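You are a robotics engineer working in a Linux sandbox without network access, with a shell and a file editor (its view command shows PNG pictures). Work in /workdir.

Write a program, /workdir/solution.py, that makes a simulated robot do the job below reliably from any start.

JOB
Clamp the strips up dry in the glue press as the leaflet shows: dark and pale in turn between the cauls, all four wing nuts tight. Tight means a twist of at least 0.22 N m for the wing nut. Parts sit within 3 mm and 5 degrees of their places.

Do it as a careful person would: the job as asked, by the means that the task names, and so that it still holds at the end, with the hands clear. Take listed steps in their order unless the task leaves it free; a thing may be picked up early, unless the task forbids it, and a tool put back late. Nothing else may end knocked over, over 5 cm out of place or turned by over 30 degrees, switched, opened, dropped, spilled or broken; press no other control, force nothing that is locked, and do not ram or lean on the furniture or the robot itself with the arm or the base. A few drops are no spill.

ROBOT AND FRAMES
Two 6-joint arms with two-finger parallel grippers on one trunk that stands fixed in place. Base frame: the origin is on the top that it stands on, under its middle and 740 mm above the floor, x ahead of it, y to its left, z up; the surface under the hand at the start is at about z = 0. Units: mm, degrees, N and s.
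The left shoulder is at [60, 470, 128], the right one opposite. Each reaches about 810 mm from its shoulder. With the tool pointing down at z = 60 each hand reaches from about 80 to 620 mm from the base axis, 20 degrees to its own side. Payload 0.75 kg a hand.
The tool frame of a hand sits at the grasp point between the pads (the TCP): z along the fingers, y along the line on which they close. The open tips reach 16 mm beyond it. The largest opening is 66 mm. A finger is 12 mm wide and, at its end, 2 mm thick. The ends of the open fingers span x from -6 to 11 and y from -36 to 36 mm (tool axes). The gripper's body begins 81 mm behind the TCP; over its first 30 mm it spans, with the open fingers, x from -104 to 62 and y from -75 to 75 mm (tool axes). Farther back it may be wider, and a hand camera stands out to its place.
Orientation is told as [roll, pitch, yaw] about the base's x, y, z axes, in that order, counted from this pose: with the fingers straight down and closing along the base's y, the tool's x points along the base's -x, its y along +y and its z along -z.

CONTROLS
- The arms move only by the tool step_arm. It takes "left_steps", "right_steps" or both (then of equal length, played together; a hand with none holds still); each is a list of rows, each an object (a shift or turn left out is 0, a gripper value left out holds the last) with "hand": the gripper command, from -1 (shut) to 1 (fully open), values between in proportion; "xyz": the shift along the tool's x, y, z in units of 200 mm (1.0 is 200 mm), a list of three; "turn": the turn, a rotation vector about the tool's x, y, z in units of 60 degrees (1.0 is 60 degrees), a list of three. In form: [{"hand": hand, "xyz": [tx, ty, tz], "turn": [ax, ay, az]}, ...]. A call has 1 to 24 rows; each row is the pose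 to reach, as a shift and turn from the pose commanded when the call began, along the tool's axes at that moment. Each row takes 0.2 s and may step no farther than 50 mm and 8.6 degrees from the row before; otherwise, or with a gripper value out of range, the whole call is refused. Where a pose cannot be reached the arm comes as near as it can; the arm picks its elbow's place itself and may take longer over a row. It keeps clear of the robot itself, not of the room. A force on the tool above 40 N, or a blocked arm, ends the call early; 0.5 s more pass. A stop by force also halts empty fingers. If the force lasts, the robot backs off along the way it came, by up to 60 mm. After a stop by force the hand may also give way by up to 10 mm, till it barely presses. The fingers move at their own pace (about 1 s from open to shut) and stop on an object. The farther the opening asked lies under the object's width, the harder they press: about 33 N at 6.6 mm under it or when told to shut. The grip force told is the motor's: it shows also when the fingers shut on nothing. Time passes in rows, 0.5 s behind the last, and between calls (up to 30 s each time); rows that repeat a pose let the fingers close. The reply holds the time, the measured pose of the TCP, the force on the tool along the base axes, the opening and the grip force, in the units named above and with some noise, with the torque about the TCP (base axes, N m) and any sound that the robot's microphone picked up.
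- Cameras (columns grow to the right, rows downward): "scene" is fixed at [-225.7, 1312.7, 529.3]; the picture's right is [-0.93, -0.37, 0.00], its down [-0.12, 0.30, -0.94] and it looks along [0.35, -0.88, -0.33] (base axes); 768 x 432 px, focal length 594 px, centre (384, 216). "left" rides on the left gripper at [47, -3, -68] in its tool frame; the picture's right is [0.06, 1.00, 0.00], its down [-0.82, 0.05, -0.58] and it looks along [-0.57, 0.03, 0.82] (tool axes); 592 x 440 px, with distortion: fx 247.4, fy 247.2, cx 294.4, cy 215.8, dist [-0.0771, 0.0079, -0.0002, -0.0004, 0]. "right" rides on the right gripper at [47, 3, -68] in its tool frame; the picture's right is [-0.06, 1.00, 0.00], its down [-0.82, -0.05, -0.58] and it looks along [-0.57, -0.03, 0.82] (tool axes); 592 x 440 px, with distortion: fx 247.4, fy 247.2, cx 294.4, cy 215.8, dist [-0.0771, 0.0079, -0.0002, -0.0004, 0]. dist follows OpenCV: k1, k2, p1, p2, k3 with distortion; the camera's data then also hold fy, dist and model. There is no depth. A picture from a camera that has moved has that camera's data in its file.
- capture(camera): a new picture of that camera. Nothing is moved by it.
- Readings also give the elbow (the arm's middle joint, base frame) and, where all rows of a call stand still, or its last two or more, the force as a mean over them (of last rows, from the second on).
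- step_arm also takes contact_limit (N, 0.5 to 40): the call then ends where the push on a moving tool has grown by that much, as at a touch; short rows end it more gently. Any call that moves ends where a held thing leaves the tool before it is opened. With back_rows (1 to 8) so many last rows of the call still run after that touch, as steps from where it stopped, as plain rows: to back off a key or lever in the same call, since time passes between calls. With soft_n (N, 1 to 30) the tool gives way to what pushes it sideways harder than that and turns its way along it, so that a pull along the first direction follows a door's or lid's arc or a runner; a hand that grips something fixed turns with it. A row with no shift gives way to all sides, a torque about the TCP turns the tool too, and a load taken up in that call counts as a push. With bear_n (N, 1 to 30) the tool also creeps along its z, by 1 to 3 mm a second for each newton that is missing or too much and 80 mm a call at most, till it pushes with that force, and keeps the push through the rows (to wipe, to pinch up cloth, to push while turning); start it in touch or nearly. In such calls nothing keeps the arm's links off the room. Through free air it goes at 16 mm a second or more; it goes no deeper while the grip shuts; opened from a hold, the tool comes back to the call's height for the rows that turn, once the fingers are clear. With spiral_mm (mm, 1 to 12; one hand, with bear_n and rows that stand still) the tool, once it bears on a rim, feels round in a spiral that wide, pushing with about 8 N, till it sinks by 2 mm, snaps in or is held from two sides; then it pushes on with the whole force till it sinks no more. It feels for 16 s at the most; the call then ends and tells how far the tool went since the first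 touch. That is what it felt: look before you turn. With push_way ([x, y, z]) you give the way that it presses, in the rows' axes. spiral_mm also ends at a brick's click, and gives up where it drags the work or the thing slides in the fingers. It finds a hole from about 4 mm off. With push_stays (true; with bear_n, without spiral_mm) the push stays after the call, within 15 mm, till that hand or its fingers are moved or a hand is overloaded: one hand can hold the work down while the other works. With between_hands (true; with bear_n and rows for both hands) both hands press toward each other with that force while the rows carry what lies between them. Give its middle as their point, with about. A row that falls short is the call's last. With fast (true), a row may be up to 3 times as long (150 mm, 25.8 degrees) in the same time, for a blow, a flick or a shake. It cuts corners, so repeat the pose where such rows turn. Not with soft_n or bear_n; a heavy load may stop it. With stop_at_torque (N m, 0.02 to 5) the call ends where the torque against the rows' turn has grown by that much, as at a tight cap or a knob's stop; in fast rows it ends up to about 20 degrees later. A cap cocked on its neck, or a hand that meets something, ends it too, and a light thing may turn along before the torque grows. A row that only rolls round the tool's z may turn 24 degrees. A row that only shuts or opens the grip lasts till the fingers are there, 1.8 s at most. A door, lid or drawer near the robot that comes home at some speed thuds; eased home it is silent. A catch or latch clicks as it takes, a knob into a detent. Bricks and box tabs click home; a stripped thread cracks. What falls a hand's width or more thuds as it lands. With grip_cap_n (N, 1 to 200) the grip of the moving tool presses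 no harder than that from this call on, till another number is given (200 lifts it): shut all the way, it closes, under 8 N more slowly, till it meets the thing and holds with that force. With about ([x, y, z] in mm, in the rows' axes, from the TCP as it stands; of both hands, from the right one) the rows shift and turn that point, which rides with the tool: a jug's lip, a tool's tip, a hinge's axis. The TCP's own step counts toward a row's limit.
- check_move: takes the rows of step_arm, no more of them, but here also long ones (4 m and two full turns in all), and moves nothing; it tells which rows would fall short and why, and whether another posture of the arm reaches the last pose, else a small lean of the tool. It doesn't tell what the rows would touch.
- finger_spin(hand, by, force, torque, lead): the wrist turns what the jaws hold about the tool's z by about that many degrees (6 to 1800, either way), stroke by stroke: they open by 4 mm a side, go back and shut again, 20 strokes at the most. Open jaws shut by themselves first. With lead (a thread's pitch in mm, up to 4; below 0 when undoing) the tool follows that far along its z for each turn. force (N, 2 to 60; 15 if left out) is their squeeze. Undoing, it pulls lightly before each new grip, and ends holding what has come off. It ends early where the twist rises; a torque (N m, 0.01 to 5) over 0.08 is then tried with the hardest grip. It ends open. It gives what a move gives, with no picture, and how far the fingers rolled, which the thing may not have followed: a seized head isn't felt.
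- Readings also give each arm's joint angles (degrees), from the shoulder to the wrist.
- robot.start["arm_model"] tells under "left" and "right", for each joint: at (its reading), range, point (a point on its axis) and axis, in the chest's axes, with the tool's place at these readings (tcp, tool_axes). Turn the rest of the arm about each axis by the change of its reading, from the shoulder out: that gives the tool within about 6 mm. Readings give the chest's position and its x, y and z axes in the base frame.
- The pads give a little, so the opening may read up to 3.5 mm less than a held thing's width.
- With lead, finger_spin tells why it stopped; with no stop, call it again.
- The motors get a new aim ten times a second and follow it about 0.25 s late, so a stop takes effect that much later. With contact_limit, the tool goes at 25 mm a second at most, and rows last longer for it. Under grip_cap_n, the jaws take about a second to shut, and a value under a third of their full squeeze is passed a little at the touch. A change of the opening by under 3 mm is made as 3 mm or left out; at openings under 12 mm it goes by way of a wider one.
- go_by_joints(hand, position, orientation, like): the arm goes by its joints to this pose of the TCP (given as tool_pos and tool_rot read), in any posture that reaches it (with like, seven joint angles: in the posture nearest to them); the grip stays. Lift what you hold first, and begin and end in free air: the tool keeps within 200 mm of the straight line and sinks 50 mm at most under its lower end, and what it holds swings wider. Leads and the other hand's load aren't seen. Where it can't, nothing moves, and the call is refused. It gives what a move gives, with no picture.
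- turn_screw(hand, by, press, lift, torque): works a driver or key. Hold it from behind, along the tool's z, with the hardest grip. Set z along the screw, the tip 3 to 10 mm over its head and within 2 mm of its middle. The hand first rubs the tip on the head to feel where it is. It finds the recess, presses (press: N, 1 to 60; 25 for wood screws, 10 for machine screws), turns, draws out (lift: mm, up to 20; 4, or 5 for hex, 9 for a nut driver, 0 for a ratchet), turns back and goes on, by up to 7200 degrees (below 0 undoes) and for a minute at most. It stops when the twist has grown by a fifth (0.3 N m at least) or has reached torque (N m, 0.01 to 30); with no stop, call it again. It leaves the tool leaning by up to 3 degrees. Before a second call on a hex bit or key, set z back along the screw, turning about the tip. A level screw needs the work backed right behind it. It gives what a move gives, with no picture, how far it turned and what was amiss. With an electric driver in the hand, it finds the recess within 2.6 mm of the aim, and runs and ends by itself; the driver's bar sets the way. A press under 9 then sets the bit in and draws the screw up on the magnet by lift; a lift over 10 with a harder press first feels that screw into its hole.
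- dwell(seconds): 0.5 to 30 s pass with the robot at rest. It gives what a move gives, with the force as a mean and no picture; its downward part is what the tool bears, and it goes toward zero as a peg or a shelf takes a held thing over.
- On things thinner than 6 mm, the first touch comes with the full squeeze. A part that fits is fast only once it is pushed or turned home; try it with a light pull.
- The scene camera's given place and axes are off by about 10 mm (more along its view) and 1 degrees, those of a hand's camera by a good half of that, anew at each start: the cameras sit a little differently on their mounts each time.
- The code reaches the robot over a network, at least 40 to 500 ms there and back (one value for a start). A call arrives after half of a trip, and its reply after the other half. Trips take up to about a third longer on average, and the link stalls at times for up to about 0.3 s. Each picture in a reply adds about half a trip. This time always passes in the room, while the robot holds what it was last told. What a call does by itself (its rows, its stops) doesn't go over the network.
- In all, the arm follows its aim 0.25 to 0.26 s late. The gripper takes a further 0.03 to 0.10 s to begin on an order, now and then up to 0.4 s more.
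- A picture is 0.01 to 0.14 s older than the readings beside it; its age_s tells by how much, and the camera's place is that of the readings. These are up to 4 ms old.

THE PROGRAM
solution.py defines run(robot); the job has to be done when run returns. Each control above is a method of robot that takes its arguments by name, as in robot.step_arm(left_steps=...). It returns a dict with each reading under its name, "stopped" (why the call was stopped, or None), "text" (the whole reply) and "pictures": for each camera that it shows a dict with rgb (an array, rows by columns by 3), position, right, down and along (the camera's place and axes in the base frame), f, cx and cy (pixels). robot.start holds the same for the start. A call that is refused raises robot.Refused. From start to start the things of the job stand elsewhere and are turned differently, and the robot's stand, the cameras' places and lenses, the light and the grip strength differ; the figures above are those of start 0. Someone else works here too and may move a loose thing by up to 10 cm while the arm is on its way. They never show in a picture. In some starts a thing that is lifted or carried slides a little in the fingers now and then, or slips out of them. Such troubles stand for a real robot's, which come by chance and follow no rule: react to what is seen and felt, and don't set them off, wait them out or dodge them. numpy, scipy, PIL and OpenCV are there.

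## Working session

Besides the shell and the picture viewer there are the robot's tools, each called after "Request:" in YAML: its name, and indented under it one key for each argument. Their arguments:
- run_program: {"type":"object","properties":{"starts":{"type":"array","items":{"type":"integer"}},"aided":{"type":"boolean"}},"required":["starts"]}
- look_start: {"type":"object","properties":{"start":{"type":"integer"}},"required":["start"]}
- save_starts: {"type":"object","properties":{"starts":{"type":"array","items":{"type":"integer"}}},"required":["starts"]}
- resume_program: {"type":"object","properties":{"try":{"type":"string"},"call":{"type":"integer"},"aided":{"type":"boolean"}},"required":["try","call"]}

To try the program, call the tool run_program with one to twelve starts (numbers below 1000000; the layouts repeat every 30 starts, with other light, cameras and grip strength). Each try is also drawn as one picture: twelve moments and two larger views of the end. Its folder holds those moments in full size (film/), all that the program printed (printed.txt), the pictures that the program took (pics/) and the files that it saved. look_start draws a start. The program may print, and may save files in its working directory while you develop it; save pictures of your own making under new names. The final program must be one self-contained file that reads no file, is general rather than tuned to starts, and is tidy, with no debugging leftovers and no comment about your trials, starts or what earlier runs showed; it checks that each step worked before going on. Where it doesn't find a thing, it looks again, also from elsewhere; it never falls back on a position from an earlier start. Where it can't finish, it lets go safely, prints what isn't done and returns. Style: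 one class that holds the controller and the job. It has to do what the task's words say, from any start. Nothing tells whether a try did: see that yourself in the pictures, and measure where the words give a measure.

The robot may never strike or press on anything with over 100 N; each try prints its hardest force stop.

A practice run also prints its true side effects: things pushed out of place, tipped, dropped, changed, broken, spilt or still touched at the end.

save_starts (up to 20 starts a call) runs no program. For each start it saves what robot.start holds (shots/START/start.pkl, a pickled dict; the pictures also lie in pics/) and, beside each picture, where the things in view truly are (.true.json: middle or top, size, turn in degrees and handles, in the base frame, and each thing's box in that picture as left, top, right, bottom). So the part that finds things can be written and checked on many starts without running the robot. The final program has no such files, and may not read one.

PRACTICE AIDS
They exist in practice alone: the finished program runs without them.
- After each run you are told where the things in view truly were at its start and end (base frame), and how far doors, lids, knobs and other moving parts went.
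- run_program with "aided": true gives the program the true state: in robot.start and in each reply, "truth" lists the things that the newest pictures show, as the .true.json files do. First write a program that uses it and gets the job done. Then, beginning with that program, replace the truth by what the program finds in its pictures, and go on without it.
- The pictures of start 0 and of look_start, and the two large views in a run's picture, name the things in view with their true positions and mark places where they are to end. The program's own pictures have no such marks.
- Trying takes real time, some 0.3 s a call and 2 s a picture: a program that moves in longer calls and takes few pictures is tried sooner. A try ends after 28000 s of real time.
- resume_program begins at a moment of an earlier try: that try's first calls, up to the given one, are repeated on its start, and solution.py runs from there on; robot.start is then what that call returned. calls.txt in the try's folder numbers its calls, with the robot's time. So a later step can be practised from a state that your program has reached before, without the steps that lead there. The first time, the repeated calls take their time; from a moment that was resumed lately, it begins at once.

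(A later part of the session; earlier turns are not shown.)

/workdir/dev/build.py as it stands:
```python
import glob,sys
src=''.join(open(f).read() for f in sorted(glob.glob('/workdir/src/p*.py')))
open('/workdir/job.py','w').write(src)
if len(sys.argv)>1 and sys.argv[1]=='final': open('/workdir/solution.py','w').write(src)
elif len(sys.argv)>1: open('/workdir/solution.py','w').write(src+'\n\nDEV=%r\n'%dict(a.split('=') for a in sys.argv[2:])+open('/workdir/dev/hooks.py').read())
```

```bash
cd /workdir; cat src/p5*.py src/p6*.py
```

```text
    # -------------------------------------------------------------- motion

    def other(self, arm):
        return self.arms[arm is self.arms[0]]

    @staticmethod
    def reserve(arm, q):
        """How far joint readings are from their limits, the elbow from the side wall, or the hand from its own arm."""
        swing, shoulder = (q + arm.offset)[:2] * RAD
        elbow = arm.side * arm.base.pose[1, 3] - UPPER_ARM[2] * math.sin(shoulder) * math.sin(swing) + 66
        reserve = min((q - JOINT_LOW).min(), (JOINT_HIGH - q).min(), (arm.wall - elbow) / 2)
        if q[2] > 125:
            x, y, z = apply(joint_frames(arm.side, q)[-1], HAND_CORNERS).T
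            reserve = min(reserve, (np.hypot(x, y) - np.interp(z, (55, 75), (122, 80))).min())
        return reserve

    def solve(self, arm, tool):
        """Joint readings at which the tool truly is at a pose (None if out of reach), and the stretch."""
        q, stretch = joint_angles(arm.side, inverse(arm.base.pose) @ tool @ inverse(arm.slack.pose))
        q = q - arm.offset
        return q if stretch < REACH and self.reserve(arm, q) > 0 else None, stretch

    def joints_for(self, arm, tool):
        q = self.solve(arm, tool)[0]
        if q is None:
            raise NoWay("a pose is out of reach")
        return q

    def strain(self, arm, tool):
        """How awkward a pose is for an arm, more so if the present step has tried it; infinite without reserve."""
        q, stretch = self.solve(arm, tool)
        if q is None or stretch > REACH - 4 or self.reserve(arm, q) < 5:
            return math.inf
        return ((max(0, stretch - 560) / 22) ** 2 + (max(0, stretch - 582) / 5) ** 2 + (q[3] / 50) ** 2
                + (q[5] / 130) ** 2 + sum(6 * math.exp(-(size(q - tried) / 12) ** 2) for tried in arm.tried))

    def send(self, arm, commands, width=None, **options):
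        """Play commanded joint angles, one set to a row; tell whether that was cut short."""
        for first in range(0, len(commands), 24):
            start, rows = inverse(joint_frames(arm.side, arm.command)[-1]), []
            for q in commands[first:first + 24]:
                step = start @ joint_frames(arm.side, q)[-1]
                turn = turn_between(np.eye(4), step)
                rows.append({"xyz": (step[:3, 3] / 200).tolist(), "turn": (turn / 60).tolist()})
            if width is not None:
                arm.asked, rows[0]["hand"] = width, 2 * min(width, OPEN) / OPEN - 1
            reply = self.robot.step_arm(**{arm.name + "_steps": rows}, **options)
            arm.command, arm.width, arm.reply = q, reply[arm.name + "_width"], reply
            self.note_joints(arm, self.read_joints(arm, self.read_tool(reply, arm.name)))
            if reply["stopped"] or "out of reach" in reply["text"]:
                # The robot has set its command anew; the next move in free air shows where to.
                arm.command, arm.trim, arm.adrift = arm.q, np.zeros((2, 6)), True
                return True
        return False

    @staticmethod
    def lead(arm, q):
        """How far the command has to be ahead of the joints, going the way they last went."""
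        sag, friction = joint_lag(arm.side, q)
        return arm.way * friction - sag + np.where(arm.way > 0, *arm.trim)

    @staticmethod
    def paced(arm, commands, speed):
        """Rows along a string of commands that start and end gently; speed is in mm a row."""
        commands = np.array(commands)
        poses = [joint_frames(arm.side, q)[-1] for q in commands]
        effort = np.cumsum([0] + [max(size(b[:3, 3] - a[:3, 3]), 5.4 * size(turn_between(a, b)), 1e-3) / speed
                                  for a, b in zip(poses, poses[1:])])
        for count in itertools.count(2):
            steps = np.minimum(1, np.minimum(np.arange(1, count + 1) / 2, np.arange(count, 0, -1) / 3))
            if steps.sum() >= effort[-1]:
                at = steps.cumsum() / steps.sum() * effort[-1]
                return list(np.array([np.interp(at, effort, joint) for joint in commands.T]).T)

    def follow(self, arm, legs, speed, width=None, free=True):
        """Take the joints through strings of readings; in free air, learn the lead from the result."""
        rows, last = [arm.command], arm.q
        for leg in legs:
            commands = [rows[-1]]
            for q in leg:
                way = np.where(np.abs(q - last) > 0.05, np.sign(q - last), arm.way)
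                if (way != arm.way).any():
                    # Joints that turn back take up their friction before any of them moves on.
                    arm.way = way
                    commands.append(last + self.lead(arm, last))
                commands.append(q + self.lead(arm, q))
                last = q
            rows += self.paced(arm, commands, speed)
        if self.send(arm, rows[1:] + rows[-1:] * 2, width):
            arm.tried.append(arm.q)
            raise Trouble(f"the {arm.name} arm was stopped")
        if free and arm.adrift:
            arm.command, arm.adrift = arm.command + arm.q - last, False
        elif free:
            share = np.where([arm.way > 0, arm.way < 0], 0.5, 0.3)
            arm.trim = np.clip(arm.trim + share * (last - arm.q), -1.5, 1.5)

    def straight(self, arm, start, end, spacing=10.0):
        """Joint readings along a line; the arm may start a little beyond the limits that are kept here."""
        count = int(max(size(end[:3, 3] - start[:3, 3]), 3 * size(turn_between(start, end))) / spacing) + 1
        poses = (blend(start, end, k / count) for k in range(count))
        poses = list(itertools.dropwhile(lambda pose: self.solve(arm, pose)[0] is None, poses))
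        return [self.joints_for(arm, pose) for pose in poses[1:] + [end]]

    def glide(self, arm, tool, speed=15, width=None, free=True):
        """Move in a straight line."""
        self.follow(arm, [self.straight(arm, self.tool(arm), tool)], speed, width, free)

    def settle(self, arm, tool, tolerance, points=(PINCH,), tries=8):
        """Correct the pose till the given points of the hand are where they should be; height counts less."""
        for attempt in range(tries + 1):
            miss = max(size(each * (1, 1, 0.4)) for each in apply(self.tool(arm), points) - apply(tool, points))
            if miss < tolerance or attempt == tries:
                return miss
            self.follow(arm, [[self.joints_for(arm, tool)]], 15)

    def set_fingers(self, arm, width):
        self.send(arm, [arm.command], width)

    def travel(self, arm, goal, width=None):
        """Go to a pose by a way that is clear of everything known."""
        if self.other(arm).at_work:
            self.park(self.other(arm))
        self.move_clear(arm, goal, width)
        arm.at_work = True

    def move_clear(self, arm, goal, width=None):
        if width is not None and width < arm.width - 3:
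            self.set_fingers(arm, width)
        legs = self.route(arm, goal, max(arm.width, width or 0))
        arm.trim *= 0.4
        self.follow(arm, legs, 30 if self.held(arm) else 40, width)

    def park(self, arm):
        self.move_clear(arm, hand_pose((320, arm.side * 460, 280)))
        arm.at_work = False

    # ------------------------------------------------------------ planning

    def obstacles(self, arm=None, but=None):
        """Points on everything that an arm has to keep off."""
        bodies = [(self.where(thing), thing.shape) for thing in self.things if thing is not but and not thing.holder]
        bodies += [(frame((60, y, 0)), ARM_FOOT) for y in (470, -470)] + [(np.eye(4), MAST)]
        if self.press and not self.named("leaflet"):
            bodies += [(shifted(self.press.pose, (260, y, 0)), LEAFLET) for y in (60, -60)]
        if arm:
            other = self.other(arm)
            bodies += [(self.tool(other) @ pose, shape) for pose, shape in hand_parts(other.width)]
        return np.vstack([apply(pose, shape.cloud) for pose, shape in bodies])

    def wall_gap(self, points):
        return min(arm.wall - (arm.side * points[:, 1]).max() for arm in self.arms)

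    def room(self, cloud, tool, width, load=None):
        """Clearance of the hand, and of what it holds, from a cloud, the table and the side walls."""
        parts = hand_parts(width) + ([(load.pose, load.shape)] if load else [])
        parts = [(tool @ pose, shape) for pose, shape in parts]
        corners = np.vstack([apply(pose, shape.corners) for pose, shape in parts])
        floor = corners[:, 2].min()
        return min(gap_to(cloud, parts), max(floor, min(3 * floor, 6)), self.wall_gap(corners))

    def within_reach(self, arm, tool):
        """The pose drawn toward the shoulder till the arm reaches it with ease."""
        inward = unit((arm.base.pose[:3, 3] - apply(tool, (0, 0, -HAND_LENGTH))) * (1, 1, 0))
        for distance in range(0, 300, 5):
            if self.solve(arm, shifted(tool, distance * inward))[1] < REACH - 5:
                return shifted(tool, distance * inward)
        return tool

    def route(self, arm, goal, width):
        """Legs that lead to a pose: away from the start, across, and in to the goal."""
        cloud, load, start = self.obstacles(arm), self.held(arm), self.tool(arm)
        ends = [(pose[:3, 3], self.room(cloud, pose, width, load)) for pose in (start, goal)]

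        def clear(leg, limits, widening=0.0, least=-math.inf):
            for tool in (self.tool(arm, leg[k]) for k in self.random.permutation(len(leg))):
                needed = min(20, *(gap - 1.5 + widening * size(tool[:3, 3] - at) for at, gap in limits))
                if self.room(cloud, tool, width, load) < max(needed, least):
                    return False
            return True

        def ways_out(pose, q):
            yield 0, [q]
            ways = [(UP, 0), (-pose[:3, 2], 5)] + [(unit(turned(z=a)[:3, 0] + 2 * UP), 60) for a in range(0, 360, 90)]
            for (way, extra), distance in itertools.product(ways, (30, 60, 100, 150, 210)):
                try:
                    top = self.within_reach(arm, shifted(pose, distance * way))
                    yield distance + extra, [q] + self.straight(arm, pose, top)
                except NoWay:
                    continue

        if ends[1][1] < 0:
            raise NoWay("the hand has no room")
        outs, ins, checked = list(ways_out(start, arm.q)), list(ways_out(goal, self.joints_for(arm, goal))), {}
        for (_, out), (_, back) in sorted(itertools.product(outs, ins), key=lambda pair: pair[0][0] + pair[1][0]):
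            for leg, end in zip((out, back), ends):
                if id(leg) not in checked:
                    checked[id(leg)] = clear(leg[1:], [end])
            if checked[id(out)] and checked[id(back)]:
                swing = np.abs(back[-1] - out[-1]) @ (9, 8, 7, 3, 4, 2)
                across = list(np.linspace(out[-1], back[-1], int(swing / 18) + 2)[1:])
                if all(self.reserve(arm, q) > 0 for q in across) and clear(across, ends, 0.15, 0.5):
                    return [leg for leg in (out[1:], across, back[-2::-1]) if leg]
        raise NoWay("the arm has no clear way")

    def viewpoint(self, arm, target, distance, facing, slant, clearance=25):
        """The free pose nearest to the one asked from which the camera has target just ahead of the fingers."""
        cloud, options = self.obstacles(), []
        for swing, tip, back in itertools.product(range(-180, 180, 15), range(-10, 41, 10), (1, 1.25, 1.6)):
            tool = hand_pose((0, 0, 0), facing + swing, slant + tip - 12)
            ray = apply(tool @ turned(y=-12), UP)
            tool = shifted(tool, target - back * distance * ray - apply(tool, arm.mount.pose[:3, 3]))
            if slant + tip <= 65:
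                cost = (swing / 30) ** 2 + (tip / 12) ** 2 + 8 * (back - 1) + self.strain(arm, tool) / 2
                options.append((cost, tool))
        for cost, tool in sorted(options, key=lambda option: option[0]):
            if cost < math.inf and self.room(cloud, tool, OPEN, self.held(arm)) >= clearance:
                return cost, tool
        return math.inf, None

    def peek(self, arm, target, distance, swing=0, slant=15, facing=None):
        """Go and look at a point; swing turns the camera from the arm's own direction."""
        target = np.array(target, float)
        if facing is None:
            facing = heading(target - arm.shoulder[:3, 3]) + arm.side * swing
        tool = self.viewpoint(arm, target, distance, facing, slant)[1]
        if tool is None:
            raise NoWay("there is no place to look from")
        self.travel(arm, tool, None if self.held(arm) else OPEN)
        return self.look(arm) if self.rack else self.snap(arm)

    def nearest_arm(self, point):
        return min(self.arms, key=lambda arm: size(point[:2] - arm.shoulder[:2, 3]) - 40 * arm.at_work)

    def level(self, points):
        """Height of the highest flat surface under some points."""
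        surfaces = [(self.press.pose, (62, 125), PRESS_TOP), (self.rack.pose, (50, 160), RACK_TOP)]
        surfaces += [(thing.pose, thing.shape.corners[-1, :2], thing.pose[2, 3] + thing.shape.thickness / 2)
                     for thing in self.things if thing.placed and thing.name in PLANKS]
        return max((top for pose, half, top in surfaces
                    if (np.abs(apply(inverse(pose), points)[..., :2]) < half).all(-1).any()), default=0.0)

    def plan(self, thing, grips, goals, arms=None):
        """The easiest arm, grip and goal for moving a thing, or None."""
        def room_above(tool, opening, heights):
            near, gap = cloud[np.abs(cloud[:, 1] - tool[1, 3]) < 230], math.inf
            for height in heights:
                gap = gap if gap < 1.2 else min(gap, self.room(near, shifted(tool, height * UP), opening))
            return gap

        def hidden(arm, grip, goal):
            pose = shifted(goal.pose, goal.rise / 2 * UP)
            eye = (pose @ grip @ arm.mount.pose)[:3, 3]
            return 1 - visible(eye, apply(pose, thing.shape.keys), [(self.press.pose, PRESS)]).mean()

        cloud, options = self.obstacles(but=thing), []
        for grip in grips:
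            tool = thing.pose @ grip.tool
            tips = apply(tool, box((-1.3, 8.5), (-grip.opening / 2, grip.opening / 2), [FINGERTIP]))
            lift = self.level(tips) + 1.6 - tips[:, 2].min()
            if tool[2, 2] > -0.5 or lift > grip.play:
                continue
            tool = shifted(tool, max(lift, 0) * UP)
            for arm in arms or self.arms:
                pick = Record(arm=arm, grip=inverse(thing.pose) @ tool, width=grip.width, opening=grip.opening,
                              gap=None)
                cost = grip.cost + (self.strain(arm, tool) + self.strain(arm, shifted(tool, HOVER * UP))) / 2
                for goal in goals if cost < math.inf else ():
                    end = goal.pose @ pick.grip
                    if end[2, 2] < -0.5:
                        strain = (self.strain(arm, end) + self.strain(arm, shifted(end, goal.rise * UP))) / 2
                        options.append((cost + strain + goal.cost + 0.3 * self.other(arm).at_work, pick, goal))
        best = None
        for cost, pick, goal in sorted(options, key=lambda option: option[0]):
            if cost >= (best.cost if best else math.inf):
                break
            if pick.gap is None:
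                pick.gap = room_above(thing.pose @ pick.grip, pick.opening, (0, 12, 28, HOVER))
            for fall in np.arange(0, goal.spare + 1, 4) if pick.gap > 1.2 else ():
                gap = room_above(goal.pose @ pick.grip, pick.opening, np.linspace(fall, goal.rise, 4))
                total = (cost + fall / 10 + max(0, 5 - pick.gap) + max(0, 6 - gap) / 2
                         + 8 * hidden(pick.arm, pick.grip, goal))
                if gap > 1.2 and total < (best.cost if best else math.inf):
                    best = Record(**vars(pick), thing=thing, origin=thing.pose, goal=goal, fall=fall, cost=total)
                if gap > 6:
                    break
        return best
```

```bash
cd /workdir/dev; python3 build.py dev resume=/workdir/runs/062_start45/state_17_788.pkl recover=1 last=18
```

```text
(no output)
```

```bash
cd /workdir; cat src/p7*.py
```

```text
    # ------------------------------------------------------- finding things

    def find_press(self):
        for (x, y), arm in itertools.product(((250, 0), (330, 80), (180, -80)), self.arms):
            view = self.peek(arm, (x, y + arm.side * 30, 0), 370, slant=20, facing=0)
            for pose in self.scan([view], PRESS, yawed(21, 3), (270, 0), (180, 280), 3, step=4):
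                fit = self.confirm([view], stand_in(PRESS), pose, (6, 6, 12, 3, 3, 3))
                if fit.match > SURE and fit.count > 80:
                    self.press = self.new_thing("press", PRESS, frame(fit.pose[:3, 3] * (1, 1, 0),
                                                (0, 0, heading(fit.pose[:, 0]))), flat(20, 4))
                    self.measure(view, self.press)
                    return [view]
        raise Trouble("the press was not found")

    def tour(self, arm):
        """Pictures of the press from all round, of the arm's side of the table, and of the fingers."""
        views, centre = [], apply(self.press.pose, (0, 0, PRESS_TOP))
        for distance, swing, slant in ((330, 50, 15), (290, -50, 15), (300, -125, 5), (290, 0, 40),
                                       (270, 135, 5), (270, 65, 30)):
            for view in self.pictures(arm, [(centre + (0, arm.side * 25, 0), distance, swing, slant)]):
                self.measure(view, self.press, SURE)
                views.append(view)
        views += self.pictures(arm, [(centre + (170, arm.side * 70, 0), 300, 30, 35)]) + self.sweep(arm, 0)
        self.travel(arm, hand_pose((380, arm.side * 455, 300), tilt=50))
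        for width in (18, OPEN):
            self.set_fingers(arm, width)
            views.append(self.snap(arm))
            views[-1].fingers = True
        return views

    def sweep(self, arm, shift):
        """Pictures that cover the arm's side of the table, the first of them looking outward."""
        inner = self.press.pose[1, 3] + arm.side * 220
        rows = np.linspace(arm.side * 430, inner, 2 + (arm.side * inner < 180))
        spots = [(350, arm.side * 560, 90 * arm.side, 25)] + [(330, y, -90 * arm.side, 10) for y in rows]
        spots += [(x, arm.side * 380, 0, 10) for x in (440, 240)]
        return self.pictures(arm, [((x + shift, y + shift, 0), 370, 0, slant, facing + shift)
                                   for x, y, facing, slant in spots])

    def find_wall(self, arm, views):
        """How far out the table is free on an arm's side."""
        foot = Record(edges=line((-200, 0, 0), (200, 0, 0), (0, -arm.side, 0)), planes=[], rounds=(),
                      centre=np.zeros(3), radius=200.0)
        outermost = max((arm.side * apply(thing.pose, thing.shape.corners)[:, 1]).max() for thing in self.things)
        nearest = max(outermost + 8, 570)
        for pose in self.scan(views, foot, yawed(3, 1), (370, arm.side * (nearest + 130)), (1, 130), 1, 0.4):
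            return arm.side * pose[1, 3] - 8
        return nearest + 120

    def calibrate(self, views):
        """Work the arms' errors out anew from stored views, starting from the present estimate."""
        now = [arm.q for arm in self.arms]
        for arm in self.arms:
            self.doubt_arm(arm)
        for thing in self.things:
            self.assume(thing, thing.pose, flat(8, 2))
        for view in views:
            self.note_joints(view.arm, view.q)
            if hasattr(view, "fingers"):
                fingers = Record(shape=finger_outline(view.width), slot=None, holder=view.arm, pose=np.eye(4),
                                 pivot=np.zeros(3))
                view.fingers = self.measure(view, fingers, SURE)
            else:
                for thing in self.things:
                    self.measure(view, thing, SURE)
        for arm, q in zip(self.arms, now):
            self.note_joints(arm, q)
            self.assume(arm.slack, np.eye(4), SLACK)
        for view in views:
            view.camera = self.tool(view.arm, view.q) @ view.arm.mount.pose

    def identify(self, views, thing, pose, spread, least):
        """The name of what the views show of this shape near a pose (None if nothing), and its fit."""
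        fit = self.confirm(views, thing, pose, spread)
        colour = self.colour(fit.views, thing, fit.pose) if fit.match > least and fit.count > 35 else None
        return None if colour is None else part_name(thing.shape, colour, self.dark_from), fit

    def make_sure(self, fit, shape):
        """Identify a small part strictly, from closer by if it was only seen from afar."""
        point, views = apply(fit.pose, shape.centre), fit.views
        if fit.match < FAIR + 0.05 or min(size(view.camera[:3, 3] - point) for view in views) > 190:
            views = self.pictures(self.nearest_arm(point), [(point, 160, swing, 20) for swing in (-40, 50)]) or views
        return self.identify(views, stand_in(shape), fit.pose, LOOSE, FAIR)

    def spot(self, views, shape, centre, span, groups, spread, leads=()):
        """Names and poses of the unknown things of a shape in an area, the surest first; groups hold poses to try."""
        def is_new(pose):
            return all(size((apply(pose, shape.centre) - point) * (1, 1, 1 if small else 2.5)) > 20 for point in taken)

        taken = [apply(thing.pose, thing.shape.centre) for thing in self.things if not (thing.holder or thing.lost)]
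        small, poses = shape in SMALL_PARTS, [(pose, 0) for pose in leads]
        for rank, rests in enumerate(groups):
            poses += [(pose, rank) for pose in self.scan(views, shape, rests, centre, span, 14, 0.1, 2.5 / (1 + small))]
        found = [(*self.identify(views, stand_in(shape), pose, spread,
                                 SEEN if small else SURE - 0.08 * on_side(shape, pose)), rank)
                 for pose, rank in poses if is_new(pose)]
        for name, fit, _ in sorted(found, key=lambda each: 0.03 * each[2] - each[1].match):
            if name and is_new(fit.pose):
                name, fit = self.make_sure(fit, shape) if small else (name, fit)
                taken.append(apply(fit.pose, shape.centre))
                if name:
                    yield name, fit.pose

    def named(self, name):
        return [thing for thing in self.things if thing.name == name]

    def shaped(self, shape):
        return [thing for thing in self.things if thing.shape is shape]

    def survey(self):
        """Calibrate both arms and find the press, the rack and the planks."""
        self.things, self.press, self.rack = [], None, None
        for arm in self.arms:
            self.park(arm)
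        views = self.find_press()
        for arm in self.arms:
            views += self.tour(arm)
        self.calibrate(views)
        table = [view for view in views if not hasattr(view, "fingers")]
        if not all(any(getattr(view, "fingers", None) for view in views if view.arm is arm) for arm in self.arms):
            raise Trouble("the fingers were not seen")
        for shift in (40, -40, None):
            behind = self.press.pose[:2, 3] + (205, 0)
            for pose in () if self.rack else self.scan(table, RACK, yawed(20, 2), behind, (100, 150), 1):
                fit = self.confirm(table, stand_in(RACK), pose, flat(3, 2))
                if fit.match > SEEN:
                    self.rack = self.new_thing("rack", RACK, fit.pose, flat(2, 1))
            for shape in (STRIP, BATTEN):
                for name, pose in self.spot(table, shape, *WHOLE_TABLE, [shape.rests], (2, 2, 1, 0.1, 0.1, 2)):
                    if len(self.shaped(PLANKS[name])) < PLANK_COUNTS[PLANKS[name]]:
                        pose[2, 3] = PLANKS[name].thickness / 2
                        self.new_thing(name, PLANKS[name], pose, flat(2, 1))
            if self.rack and all(len(self.shaped(shape)) == count for shape, count in PLANK_COUNTS.items()):
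                break
            if shift is None:
                raise Trouble("not all the parts were found")
            for arm in self.arms:
                more = self.sweep(arm, shift)
                more += self.pictures(arm, [(apply(self.press.pose, (130, shift, 0)), 300, shift, 25)])
                views, table = views + more, table + more
        self.calibrate(views)
        for arm in self.arms:
            arm.wall = self.find_wall(arm, table)
        self.sort_strips(table)
        self.find_leaflet(table)
        self.add_small_parts()

    def sort_strips(self, views):
        """Light and cameras shift the colours, so the darker half of the strips are the dark ones."""
        shades = {strip: darkness(self.colour(views, strip, strip.pose)) for strip in self.shaped(STRIP)}
        self.dark_from = np.median(list(shades.values()))
        for strip, shade in shades.items():
            strip.name = "dark strip" if shade > self.dark_from else "pale strip"

    def find_leaflet(self, views):
        """The leaflet leans behind the rack; unless it is seen, the hands keep well away from there."""
        fit = max((self.confirm(views, stand_in(LEAFLET), self.rack.pose @ frame((80, y, 0)), (10, 30, 1, 0.1, 1, 2.5))
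                   for y in (-60, 0, 60)), key=lambda fit: fit.match)
        if fit.match > SURE:
            self.new_thing("leaflet", LEAFLET, fit.pose, GRAIN)

    def add_small_parts(self):
        """Expect the pins and washers at their seats on the rack; each is looked for before it is taken."""
        for shape, seat in [(PIN, (0, y, 54)) for y in (140, -140)] + [(WASHER, (-28, y, 27.7)) for y in RACK_ROW]:
            self.new_thing(SMALL_PARTS[shape], shape, self.rack.pose @ frame(seat), flat(2, 0))

    def find_nuts(self):
        """Search for the wing nuts, which may stand or lie anywhere on the rack."""
        for y in RACK_ROW[len(self.named("wing nut")):]:
            self.new_thing("wing nut", NUT, self.rack.pose @ frame((22, y, RACK_TOP)), GRAIN).lost = True
        self.find_lost()

    def pictures(self, arm, shots):
        """Views for those of the shots (arguments of peek) that the arm can get to."""
        views = []
        for shot in shots:
            with contextlib.suppress(NoWay):
                views.append(self.peek(arm, *shot))
        return views

    def searches(self, thing):
        """Ever wider sets of views for a lost thing, each with the middle and size of its area and poses to try."""
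        point, shape, small = thing.pose[:3, 3].copy(), thing.shape, thing.shape in SMALL_PARTS
        tops = sorted({round(apply(each.pose, each.shape.corners)[:, 2].max()) for each in self.things
                       if each.placed and each.name in PLANKS})
        levels = [0, 11, RACK_TOP, PRESS_TOP] + tops[-3:] + [PIN_TOP, STUD_TOP] * (not small)
        groups = [[shifted(pose, level * UP) for level in levels for pose in poses]
                  for poses in (shape.rests, shape.props)]
        groups += [] if small else [[shifted(pose, level * UP) for level in (0, 14, PRESS_TOP) for pose in shape.steep]]
        if small and self.level(point) == RACK_TOP:
            views = [view for arm in self.arms for view in self.pictures(arm, [
                (apply(self.rack.pose, (15, arm.side * y, 27)), 140, swing, 30)
                for y, swing in ((100, -30), (35, 30))])]
            yield views, self.rack.pose[:2, 3], (85, 185), [[shifted(pose, RACK_TOP * UP) for pose in shape.rests]]
            yield views, self.rack.pose[:2, 3], (120, 220), groups
        point[2] = min(point[2], 70 if self.level(point) >= PRESS_TOP else 10)
        arm = self.nearest_arm(point)
        views = self.pictures(arm, [(point, 190 if small else 290, swing, 12) for swing in (60, 0, -60)])
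        yield views, point, (130, 130), groups
        for arm in self.arms if small else ():
            around = [point + 130 * turned(z=angle)[:3, 0] for angle in range(0, 360, 45)]
            views = views + self.pictures(arm, [(spot * (1, 1, 0), 230, 0, 10) for spot in around
                                                if arm.side * spot[1] > -150 and spot[0] > 80])
        if small:
            yield views, point, (240, 240), groups
        for shift in (30, -30):
            views = []
            for arm in self.arms:
                views += self.sweep(arm, shift)
                views += self.pictures(arm, [(apply(self.press.pose, (x, 0, 0)), 300, shift, 20) for x in (0, 130)])
            yield views, *WHOLE_TABLE, groups[:1 if small else 2]

    def can_lie(self, plank, pose):
        """A plank is not inside anything, and unless it is right down on the table something has to bear it."""
        others = [(self.where(thing), thing.shape) for thing in self.things if not thing.lost]
        height = plank.shape.width if on_side(plank.shape, pose) else plank.shape.thickness
        aloft = 10 < lean(pose) < 80 or pose[2, 3] > height / 2 + 6
        return (gap_to(pose[None, :3, 3], others) > -1
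                and not (aloft and gap_to(self.obstacles(but=plank), [(pose, plank.shape)]) > 8))

    def find_again(self, thing):
        """Search for a thing that is not where it was, and for others of its name that are lost."""
        def missing():
            return [each for each in self.named(thing.name) if each.lost]

        thing.lost = True
        leads = [thing.pose, thing.plan.origin] if thing.plan else [thing.pose]
        spread = LOOSE if thing.shape in SMALL_PARTS else (4, 4, 4, 7, 7, 4)
        for views, *area in self.searches(thing):
            for each in missing() if views else ():
                self.find_in_place(views, each)
            for name, pose in self.spot(views, thing.shape, *area, spread, leads) if views and missing() else ():
                if name == thing.name and (name not in PLANKS or self.can_lie(thing, pose)):
                    found = min(missing(), key=lambda each: size(each.pose[:3, 3] - pose[:3, 3]))
                    found.placed, found.plan = False, None
                    self.rest(found, pose)
                if not missing():
                    break
            if not thing.lost:
                return
        raise Trouble(f"a {thing.name} is lost")

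    def find_in_place(self, views, thing):
        """See whether a lost thing has got to its place on the press after all."""
        if thing.placed or thing.plan and thing.plan.goal.final:
            pose = thing.pose if thing.placed else thing.plan.goal.pose
            least = FAIR if thing.shape in SMALL_PARTS else SEEN
            fits = [self.identify(views, stand_in(thing.shape, True), pose @ spin, (1.5, 1.5, 2, 3, 3, 3), least)
                    for spin in (yawed(90, 10) if thing.shape is NUT else [np.eye(4)])]
            name, fit = max(fits, key=lambda each: each[1].match)
            if name == thing.name and (name not in PLANKS or abs(fit.pose[2, 3] - pose[2, 3]) < 3.5):
                thing.placed = True
                self.rest(thing, fit.pose)

    def find_lost(self):
        for thing in self.things:
            if thing.lost:
                self.find_again(thing)
```

Request:
resume_program:
  try: "062_start45"
  call: 788

```text
start 45: the program ran to its end; ended at 1882 s after 104 calls; force stops 0; side effects: none; picture: runs/065_start45/film.png
truly, at the start (base frame, mm): green caul middle [288.0, 136.0, 6.0], turned 0.0 degrees; dark strip middle [276.0, 207.0, 5.0], turned 5.0 degrees; pale strip middle [324.0, -319.0, 5.0], turned -1.0 degrees; dark strip middle [296.0, 294.0, 5.0], turned -1.0 degrees; pale strip middle [318.0, -409.0, 5.0], turned 3.0 degrees; dark strip middle [367.0, 391.0, 5.0], turned 8.0 degrees; pale strip middle [365.0, -486.0, 5.0], turned 0.0 degrees; green caul middle [285.0, -225.0, 6.0], turned 1.0 degrees; cross batten middle [341.0, 15.0, 8.0], turned -81.0 degrees; cross batten middle [344.0, -128.0, 8.0], turned -88.0 degrees; guide pin middle [448.0, 90.0, 54.0], turned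 -90.0 degrees; guide pin middle [448.0, -190.0, 54.0], turned -90.0 degrees; wide washer middle [420.0, 43.0, 28.0], turned -90.0 degrees; wide washer middle [420.0, -19.0, 28.0], turned -90.0 degrees; wide washer middle [420.0, -81.0, 28.0], turned -90.0 degrees; wide washer middle [420.0, -143.0, 28.0], turned -90.0 degrees
truly, at the end (base frame, mm): green caul middle [243.0, -49.0, 106.0], turned 90.0 degrees; dark strip middle [243.0, -50.0, 45.0], turned -90.0 degrees; pale strip middle [243.0, -50.0, 55.0], turned 90.0 degrees; dark strip middle [243.0, -50.0, 65.0], turned -90.0 degrees; pale strip middle [243.0, -50.0, 75.0], turned 90.0 degrees; dark strip middle [243.0, -50.0, 85.0], turned -89.0 degrees; pale strip middle [243.0, -49.0, 95.0], turned 90.0 degrees; green caul middle [243.0, -49.0, 34.0], turned 90.0 degrees; cross batten middle [242.0, 15.0, 120.0], turned 180.0 degrees; cross batten middle [243.0, -114.0, 120.0], turned 180.0 degrees; guide pin middle [243.0, 38.0, 57.0], turned -103.0 degrees; wide washer middle [201.0, 15.0, 129.0], turned -25.0 degrees; wide washer middle [285.0, 14.0, 130.0], turned -113.0 degrees; wing nut middle [474.0, 34.0, 27.0], turned -85.0 degrees; wing nut middle [485.0, -30.0, 27.0], turned 88.0 degrees; wing nut middle [470.0, -81.0, 30.0], turned 0.0 degrees
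found washer 805 moved [-119.78 -120.85 -119.7 ] lean 80 placed False
found washer 814 moved [ -55.02 -117.54   29.54] lean 59 placed False
Trying again, as there is no way to take a washer.
found washer 836 moved [ 53.37  86.69 -28.46] lean 86 placed False
Trying again, as the washer is not where it was.
found washer 849 moved [-50.   -86.16  28.31] lean 62 placed False
Trying again, as there is no way to take a washer.
found washer 861 moved [-43.46 -27.75 -28.23] lean 71 placed False
Trying again, as there is no way to take a washer.
found washer 874 moved [103.88  -0.83  -2.84] lean 75 placed False
Trying again, as there is no way to take a washer.
found washer 888 moved [-0.48 -0.08 -2.33] lean 78 placed False
Not done, as there is no way to take a washer: washers, wing nuts, tightening.
end: stage 18 call 892 pics 40 wall 222 cpu 138
```

```bash
cd /workdir; cat src/p8*.py
```

```text
    # ------------------------------------------------------------ handling

    def rest(self, thing, pose, shift=3.0, turn=3.0):
        """Expect a thing to rest at about this pose."""
        thing.holder, thing.lost = None, False
        if thing.shape is PIN and lean(pose) < 45:
            pose = pose if pose[2, 2] > 0 else pose @ turned(x=180)
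            self.assume(thing, pose, (0.4, 0.4, 1, turn, turn, 0), (0, 0, -40))
        else:
            spread = (shift, shift, 0.3, 0.5, 0.5, 0 if thing.shape is WASHER else turn)
            self.assume(thing, pose, spread, thing.shape.centre)
        if thing.shape is NUT and lean(pose) > 45:
            # A nut on its side rolls on its hub till a wing touches.
            roll = 15 * np.r_[9 * RAD * np.cross(pose[:3, 2], UP), pose[:3, 2]]
            self.cov[thing.slot, thing.slot] += np.outer(roll, roll)

    def free_around(self, cloud, shape, pose):
        """Clearance of a thing on the table from a cloud and the side walls."""
        return min(gap_to(cloud, [(pose, shape)], 45), self.wall_gap(apply(pose, shape.corners)))

    def table_goals(self, shape, attitudes, spare=0):
        """Goals for a part on the barest spot of each arm's side; attitudes are (pose, yaws, cost)."""
        cloud, goals = self.obstacles(), []
        for arm in self.arms:
            spots = [(350 + x, arm.side * (400 + y), 0) for x in range(-120, 121, 30) for y in range(-210, 121, 30)]
            spot = max(spots, key=lambda spot: self.free_around(cloud, shape, frame(spot))
                       - math.hypot(spot[0] - 350, abs(spot[1]) - 400) / 30)
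            goals += [make_goal(shifted(pose, spot), 35, spare, cost, False)
                      for attitude, yaws, cost in attitudes for pose in resting(shape, attitude, yaws)]
        return goals

    def detour(self, thing, moves, ways):
        """The easiest of the first few moves (grips, goals) after which a thing can go on by its ways, or None."""
        start, options = thing.pose, []
        for plan in filter(None, (self.plan(thing, *move) for move in moves)):
            thing.pose = plan.goal.pose
            then = self.plan(thing, *ways(thing))
            thing.pose = start
            if then and (then.gap > 3 or thing.shape in SMALL_PARTS):
                options.append((plan.cost + then.cost, plan))
            if len(options) == 5:
                break
        return min(options, key=lambda option: option[0])[1] if options else None

    def stopover(self, thing, ways):
        """Plan to take a thing to a bare spot near the press first, for a better grip or for the other arm."""
        def moves():
            for y, x, side in itertools.product(range(170, 400, 45), (300, 245, 355, 190, 410, 465), (1, -1)):
                poses = [shifted(pose, (x, self.press.pose[1, 3] + side * y, 0)) for pose in rests]
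                goals = [make_goal(pose, 35, final=False) for pose in poses
                         if self.free_around(cloud, thing.shape, pose) > 25]
                if goals:
                    yield ways(thing)[0], goals

        cloud, rests = self.obstacles(but=thing), resting(thing.shape, thing.pose, range(0, 360, 30))
        lift = self.plan(thing, *just_lifting(ways(thing)[0])(thing))
        return self.detour(thing, moves(), ways) if lift and lift.gap > 2.5 else None

    def make_room(self, thing, grips):
        """Slide a part, with the fingertips on its top, to where a grip can take it; tell whether there is a way."""
        shape, start, moves = thing.shape, thing.pose, []
        cloud = self.obstacles(but=thing)
        cloud = cloud[cloud[:, 2] > self.level(start[:3, 3]) + 1.5]
        least = min(self.free_around(cloud, shape, start), 8) - 1
        for way in (turned(z=heading(start[:, 2 * (shape is PIN)]) + angle)[:3, 0] for angle in range(0, 360, 20)):
            touches = touch_grips(shape, start, way)
            tipping = (3 * (way @ start[:3, 1]) * shape.thickness / shape.width) ** 2 if shape in PLANK_COUNTS else 0
            for distance in range(20, 81, 12):
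                pose = shifted(start, distance * way)
                gap = self.free_around(cloud, shape, pose)
                if gap < least or self.level(pose[:3, 3]) != self.level(start[:3, 3]):
                    break
                moves.append((touches, [make_goal(pose, 30, cost=distance / 10 - gap / 3 + tipping)]))
        plan = self.detour(thing, sorted(moves, key=lambda move: move[1][0].cost), just_lifting(grips))
        if plan and self.approach(plan):
            self.slide(plan)
        return bool(plan)

    def slide(self, plan):
        """Drag a part along; the soft arm trails its command by about 13 mm meanwhile."""
        arm, thing = plan.arm, plan.thing
        tool, shift = shifted(thing.pose @ plan.grip, 4 * UP), plan.goal.pose[:3, 3] - thing.pose[:3, 3]
        self.glide(arm, tool, 8)
        path = self.straight(arm, tool, self.within_reach(arm, shifted(tool, shift + 13 * unit(shift))), 6.5)
        commands = [arm.command] * 6 + [arm.command + q - arm.q for q in path + path[-1:]]
        self.send(arm, commands, bear_n=7, push_way=(-tool[2, :3]).tolist())
        arm.adrift = True
        self.rise(arm, HOVER)
        self.rest(thing, plan.goal.pose, 4 + 0.2 * size(shift), 6)
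        if not self.measure(self.look(arm), thing, FAIR):
            self.find_again(thing)

    def rise(self, arm, height):
        self.glide(arm, self.within_reach(arm, shifted(self.tool(arm), height * UP)), 12)

    def approach(self, plan):
        """Bring the open hand over a thing; tell whether the thing is still as planned."""
        thing, expected = plan.thing, plan.thing.pose
        self.travel(plan.arm, shifted(expected @ plan.grip, HOVER * UP), plan.opening)
        self.rest(thing, expected)
        if not self.measure(self.look(plan.arm), thing, thing.least):
            plan.arm.tried.append(plan.arm.q)
            self.find_again(thing)
            # If it has not moved, it is just hard to see from above.
            thing.least = thing.least - 0.12 if size(thing.pose[:3, 3] - expected[:3, 3]) < 3 else SEEN
            return False
        return size(thing.pose[:3, 3] - expected[:3, 3]) < 5 and size(turn_between(expected, thing.pose)) < 6

    def choose(self, name, point, ways):
        """Plan for the thing of a name that is nearest to a point and can be taken; None after making room for one."""
        things = sorted((thing for thing in self.named(name) if not thing.placed),
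                        key=lambda thing: size(thing.pose[:3, 3] - point) + 10 * lean(thing.pose))
        # A plank that has fallen onto something has to be cleared away first, and each batten has its own side.
        fallen = [thing for thing in things if name in PLANKS and raised(thing.shape, thing.pose)]
        things, tight = fallen[:1] or things[:1 if name == "cross batten" else None], None
        for thing in things:
            plan = self.plan(thing, *ways(thing))
            if plan and (plan.gap > 2.5 or name not in PLANKS):
                return plan
            tight = tight or plan
        for thing in () if fallen else things:
            plan = self.stopover(thing, ways)
            if plan or name in PLANKS and self.make_room(thing, plank_grips(thing.shape)):
                return plan
        for thing in things:
            attitudes = [(thing.shape.rests[0], range(0, 360, 30), 0), (thing.pose, range(0, 360, 30), 1)]
            tight = tight or self.plan(thing, spare_grips(thing.shape), self.table_goals(thing.shape, attitudes, 12))
        if tight or any(thing.shape in (PIN, WASHER) and self.make_room(thing, spare_grips(thing.shape))
                        for thing in things):
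            return tight
        for thing in things:
            thing.lost = True
        raise Trouble(f"there is no way to take a {name}")

    def fetch(self, name, point, ways):
        """Pick up a thing of a name for its place at a point; ways(thing) gives the grips and the goals."""
        for _ in range(10):
            plan = self.choose(name, point, ways)
            if plan and self.approach(plan):
                self.pick(plan)
                if plan.goal.final:
                    return plan
                self.put_down(plan)
        raise Trouble(f"the hand did not get a {name}")

    @staticmethod
    def pick_pose(plan):
        """The planned tool pose, shifted and turned about the vertical as its thing has been since."""
        planned, now = plan.origin @ plan.grip, plan.thing.pose @ plan.grip
        twist = np.r_[apply(now, PINCH) - apply(planned, PINCH), 0, 0, turn_between(planned, now)[2]]
        return twisted(planned, twist, apply(planned, PINCH))

    def pick(self, plan):
        arm, thing = plan.arm, plan.thing
        arm.tried += [self.joints_for(arm, pose @ plan.grip) for pose in (plan.origin, plan.goal.pose)]
        self.glide(arm, shifted(self.pick_pose(plan), 20 * UP), width=plan.opening)
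        if not self.measure(self.look(arm), thing, thing.least):
            thing.lost, thing.least = True, thing.least - 0.06
            raise Trouble(f"the {thing.name} is not where it was")
        tool = self.pick_pose(plan)
        self.settle(arm, shifted(tool, 16 * UP), 1.2, tries=2)
        self.glide(arm, shifted(tool, 3 * UP), 8)
        self.glide(arm, tool, 8)
        self.settle(arm, tool, 0.8, tries=3)
        if thing.shape is WASHER and thing.pose[2, 3] - self.level(tool[:3, 3]) < 4:
            # A washer that lies flat is only caught with the fingertips right down.
            self.glide(arm, shifted(tool, -2 * UP), 4, free=False)
        self.set_fingers(arm, 0)
        if not -4.5 < arm.width - plan.width < 2.5:
            self.set_fingers(arm, plan.opening)
            thing.lost = True
            raise Trouble(f"the fingers missed the {thing.name}")
        plan.origin, pose = thing.pose, inverse(self.tool(arm)) @ thing.pose
        thing.holder, thing.plan = arm, plan
        self.assume(thing, pose, (0.8, 1, 0.8, 1.5, 1.5, 1.5), apply(inverse(pose), PINCH))
        self.rise(arm, 35)
        self.check_hold(thing)

    def check_hold(self, thing):
        """Feel that a thing is still in the fingers, and see how it sits there unless it is hidden."""
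        if thing.holder.width < thing.plan.width - 6:
            raise Trouble(f"the {thing.name} has slipped out of the fingers")
        view = self.look(thing.holder)
        if (len(self.marks(view, thing, self.where(thing), np.zeros(3)).points) > 25
                and not self.measure(view, thing, FAINT, SLIPS)):
            raise Trouble(f"the {thing.name} is not seen in the fingers")

    def present(self, thing, pose, tolerance):
        """Bring a held thing exactly to a pose in free air."""
        tool = pose @ inverse(thing.pose)
        self.glide(thing.holder, tool, 10)
        self.settle(thing.holder, tool, tolerance, apply(thing.pose, thing.shape.keys))

    def lower(self, thing, pose, speed=6):
        self.glide(thing.holder, pose @ inverse(thing.pose), speed, free=False)

    def let_go(self, plan, pose, rise=25):
        self.set_fingers(plan.arm, plan.opening)
        self.rest(plan.thing, pose)
        self.rise(plan.arm, rise)

    def put_down(self, plan):
        """Set a held thing down on the table or the rack, and see how it has come to rest."""
        arm, thing, pose = plan.arm, plan.thing, plan.goal.pose
        tool, level = pose @ plan.grip, self.level(pose[:3, 3])
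        self.travel(arm, shifted(tool, plan.goal.rise * UP))
        self.measure(self.look(arm), thing, FAINT, SLIPS)
        lowest = apply(tool @ thing.pose, thing.shape.corners)[:, 2].min()
        tool = shifted(tool, (max(level - lowest, -1.5) + plan.fall) * UP)
        self.glide(arm, shifted(tool, 8 * UP), 10)
        self.settle(arm, shifted(tool, 8 * UP), 1.5, tries=2)
        self.glide(arm, shifted(tool, -0.5 * UP), 5, free=False)
        self.set_fingers(arm, plan.opening)
        self.rest(thing, pose)
        if thing.shape is NUT and lean(pose) < 45:
            self.rest(thing, frame((*pose[:2, 3], level), (0, 0, heading(pose[:, 0]))), 4, 8)
        self.glide(arm, self.tool(arm) @ frame((0, 0, -22)), 6)
        self.rise(arm, 20)
        if not self.measure(self.look(arm), thing, FAIR):
            self.find_again(thing)

    def lay_aside(self, thing):
        """Empty the hand: a plank goes back to where it lay, or else onto the bare table like the small parts."""
        plan, cloud = thing.plan, self.obstacles()
        goals = [make_goal(plan.origin, HOVER, cost=-5, final=False)] * (thing.name in PLANKS)
        goals += self.table_goals(thing.shape, [(plan.origin, range(0, 360, 15), 0)])
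        options = []
        for goal, (grip, cost) in itertools.product(goals, ((inverse(thing.pose), 0), (plan.grip, 20))):
            low, high = goal.pose @ grip, shifted(goal.pose @ grip, goal.rise * UP)
            cost += goal.cost + self.strain(plan.arm, low) + self.strain(plan.arm, high)
            if cost < math.inf:
                gap = min(self.room(cloud, low, plan.opening), self.room(cloud, high, plan.opening, thing))
                options.append((cost + 10 * max(0, 1 - gap), goal, grip))
        if not options:
            raise NoWay(f"there is no place for the {thing.name}")
        (_, plan.goal, plan.grip), plan.fall = min(options, key=lambda option: option[0]), 0
        self.put_down(plan)

    def poke(self, thing, entry, enough):
        """Lower a held thing gently from just above its entry pose; tell whether it sinks far enough."""
        self.present(thing, shifted(entry, 3 * UP), 0.8)
        for push in np.arange(5, enough + 12, 3.3):
            self.lower(thing, shifted(entry, -push * UP), 4)
            self.check_hold(thing)
            sunk = apply(entry, thing.shape.keys) - apply(self.where(thing), thing.shape.keys)
            depth, centred = sunk[:, 2].min(), size(sunk[:, :2].mean(0)) < 3
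            if depth > enough:
                return centred
            if push > 8 and (depth < push / 5 or not centred):
                break
        return False

    def thread(self, thing, entries, enough=3.3):
        """Start a held thing onto its posts or into its hole, and return the shift with which it went in.

        entries() are its poses as it just meets them.  A long plank shows only its far end, at a glancing
        angle that makes it seem too far off, so it is aimed ahead, and by another amount if it catches.
        """
        arm, tool = thing.holder, thing.plan.goal.pose @ thing.plan.grip
        for ahead in (1.2, 1.2, 3.0, -0.6, 1.2, 4.0):
            shift = -ahead * unit(tool[:3, 0] * (1, 1, 0)) if thing.name in LAYERS else np.zeros(3)
            self.travel(arm, self.within_reach(arm, shifted(entries()[0], shift + 20 * UP) @ inverse(thing.pose)))
            self.check_hold(thing)
            self.present(thing, shifted(entries()[0], shift + 7 * UP), 1.5)
            self.check_hold(thing)
            if all(self.poke(thing, shifted(entry, shift), enough) for entry in entries()):
                return shift
            self.rise(arm, 20)
            if thing.name in LAYERS:
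                with contextlib.suppress(NoWay):
                    self.inspect()
        raise Trouble(f"the {thing.name} does not go in")
```

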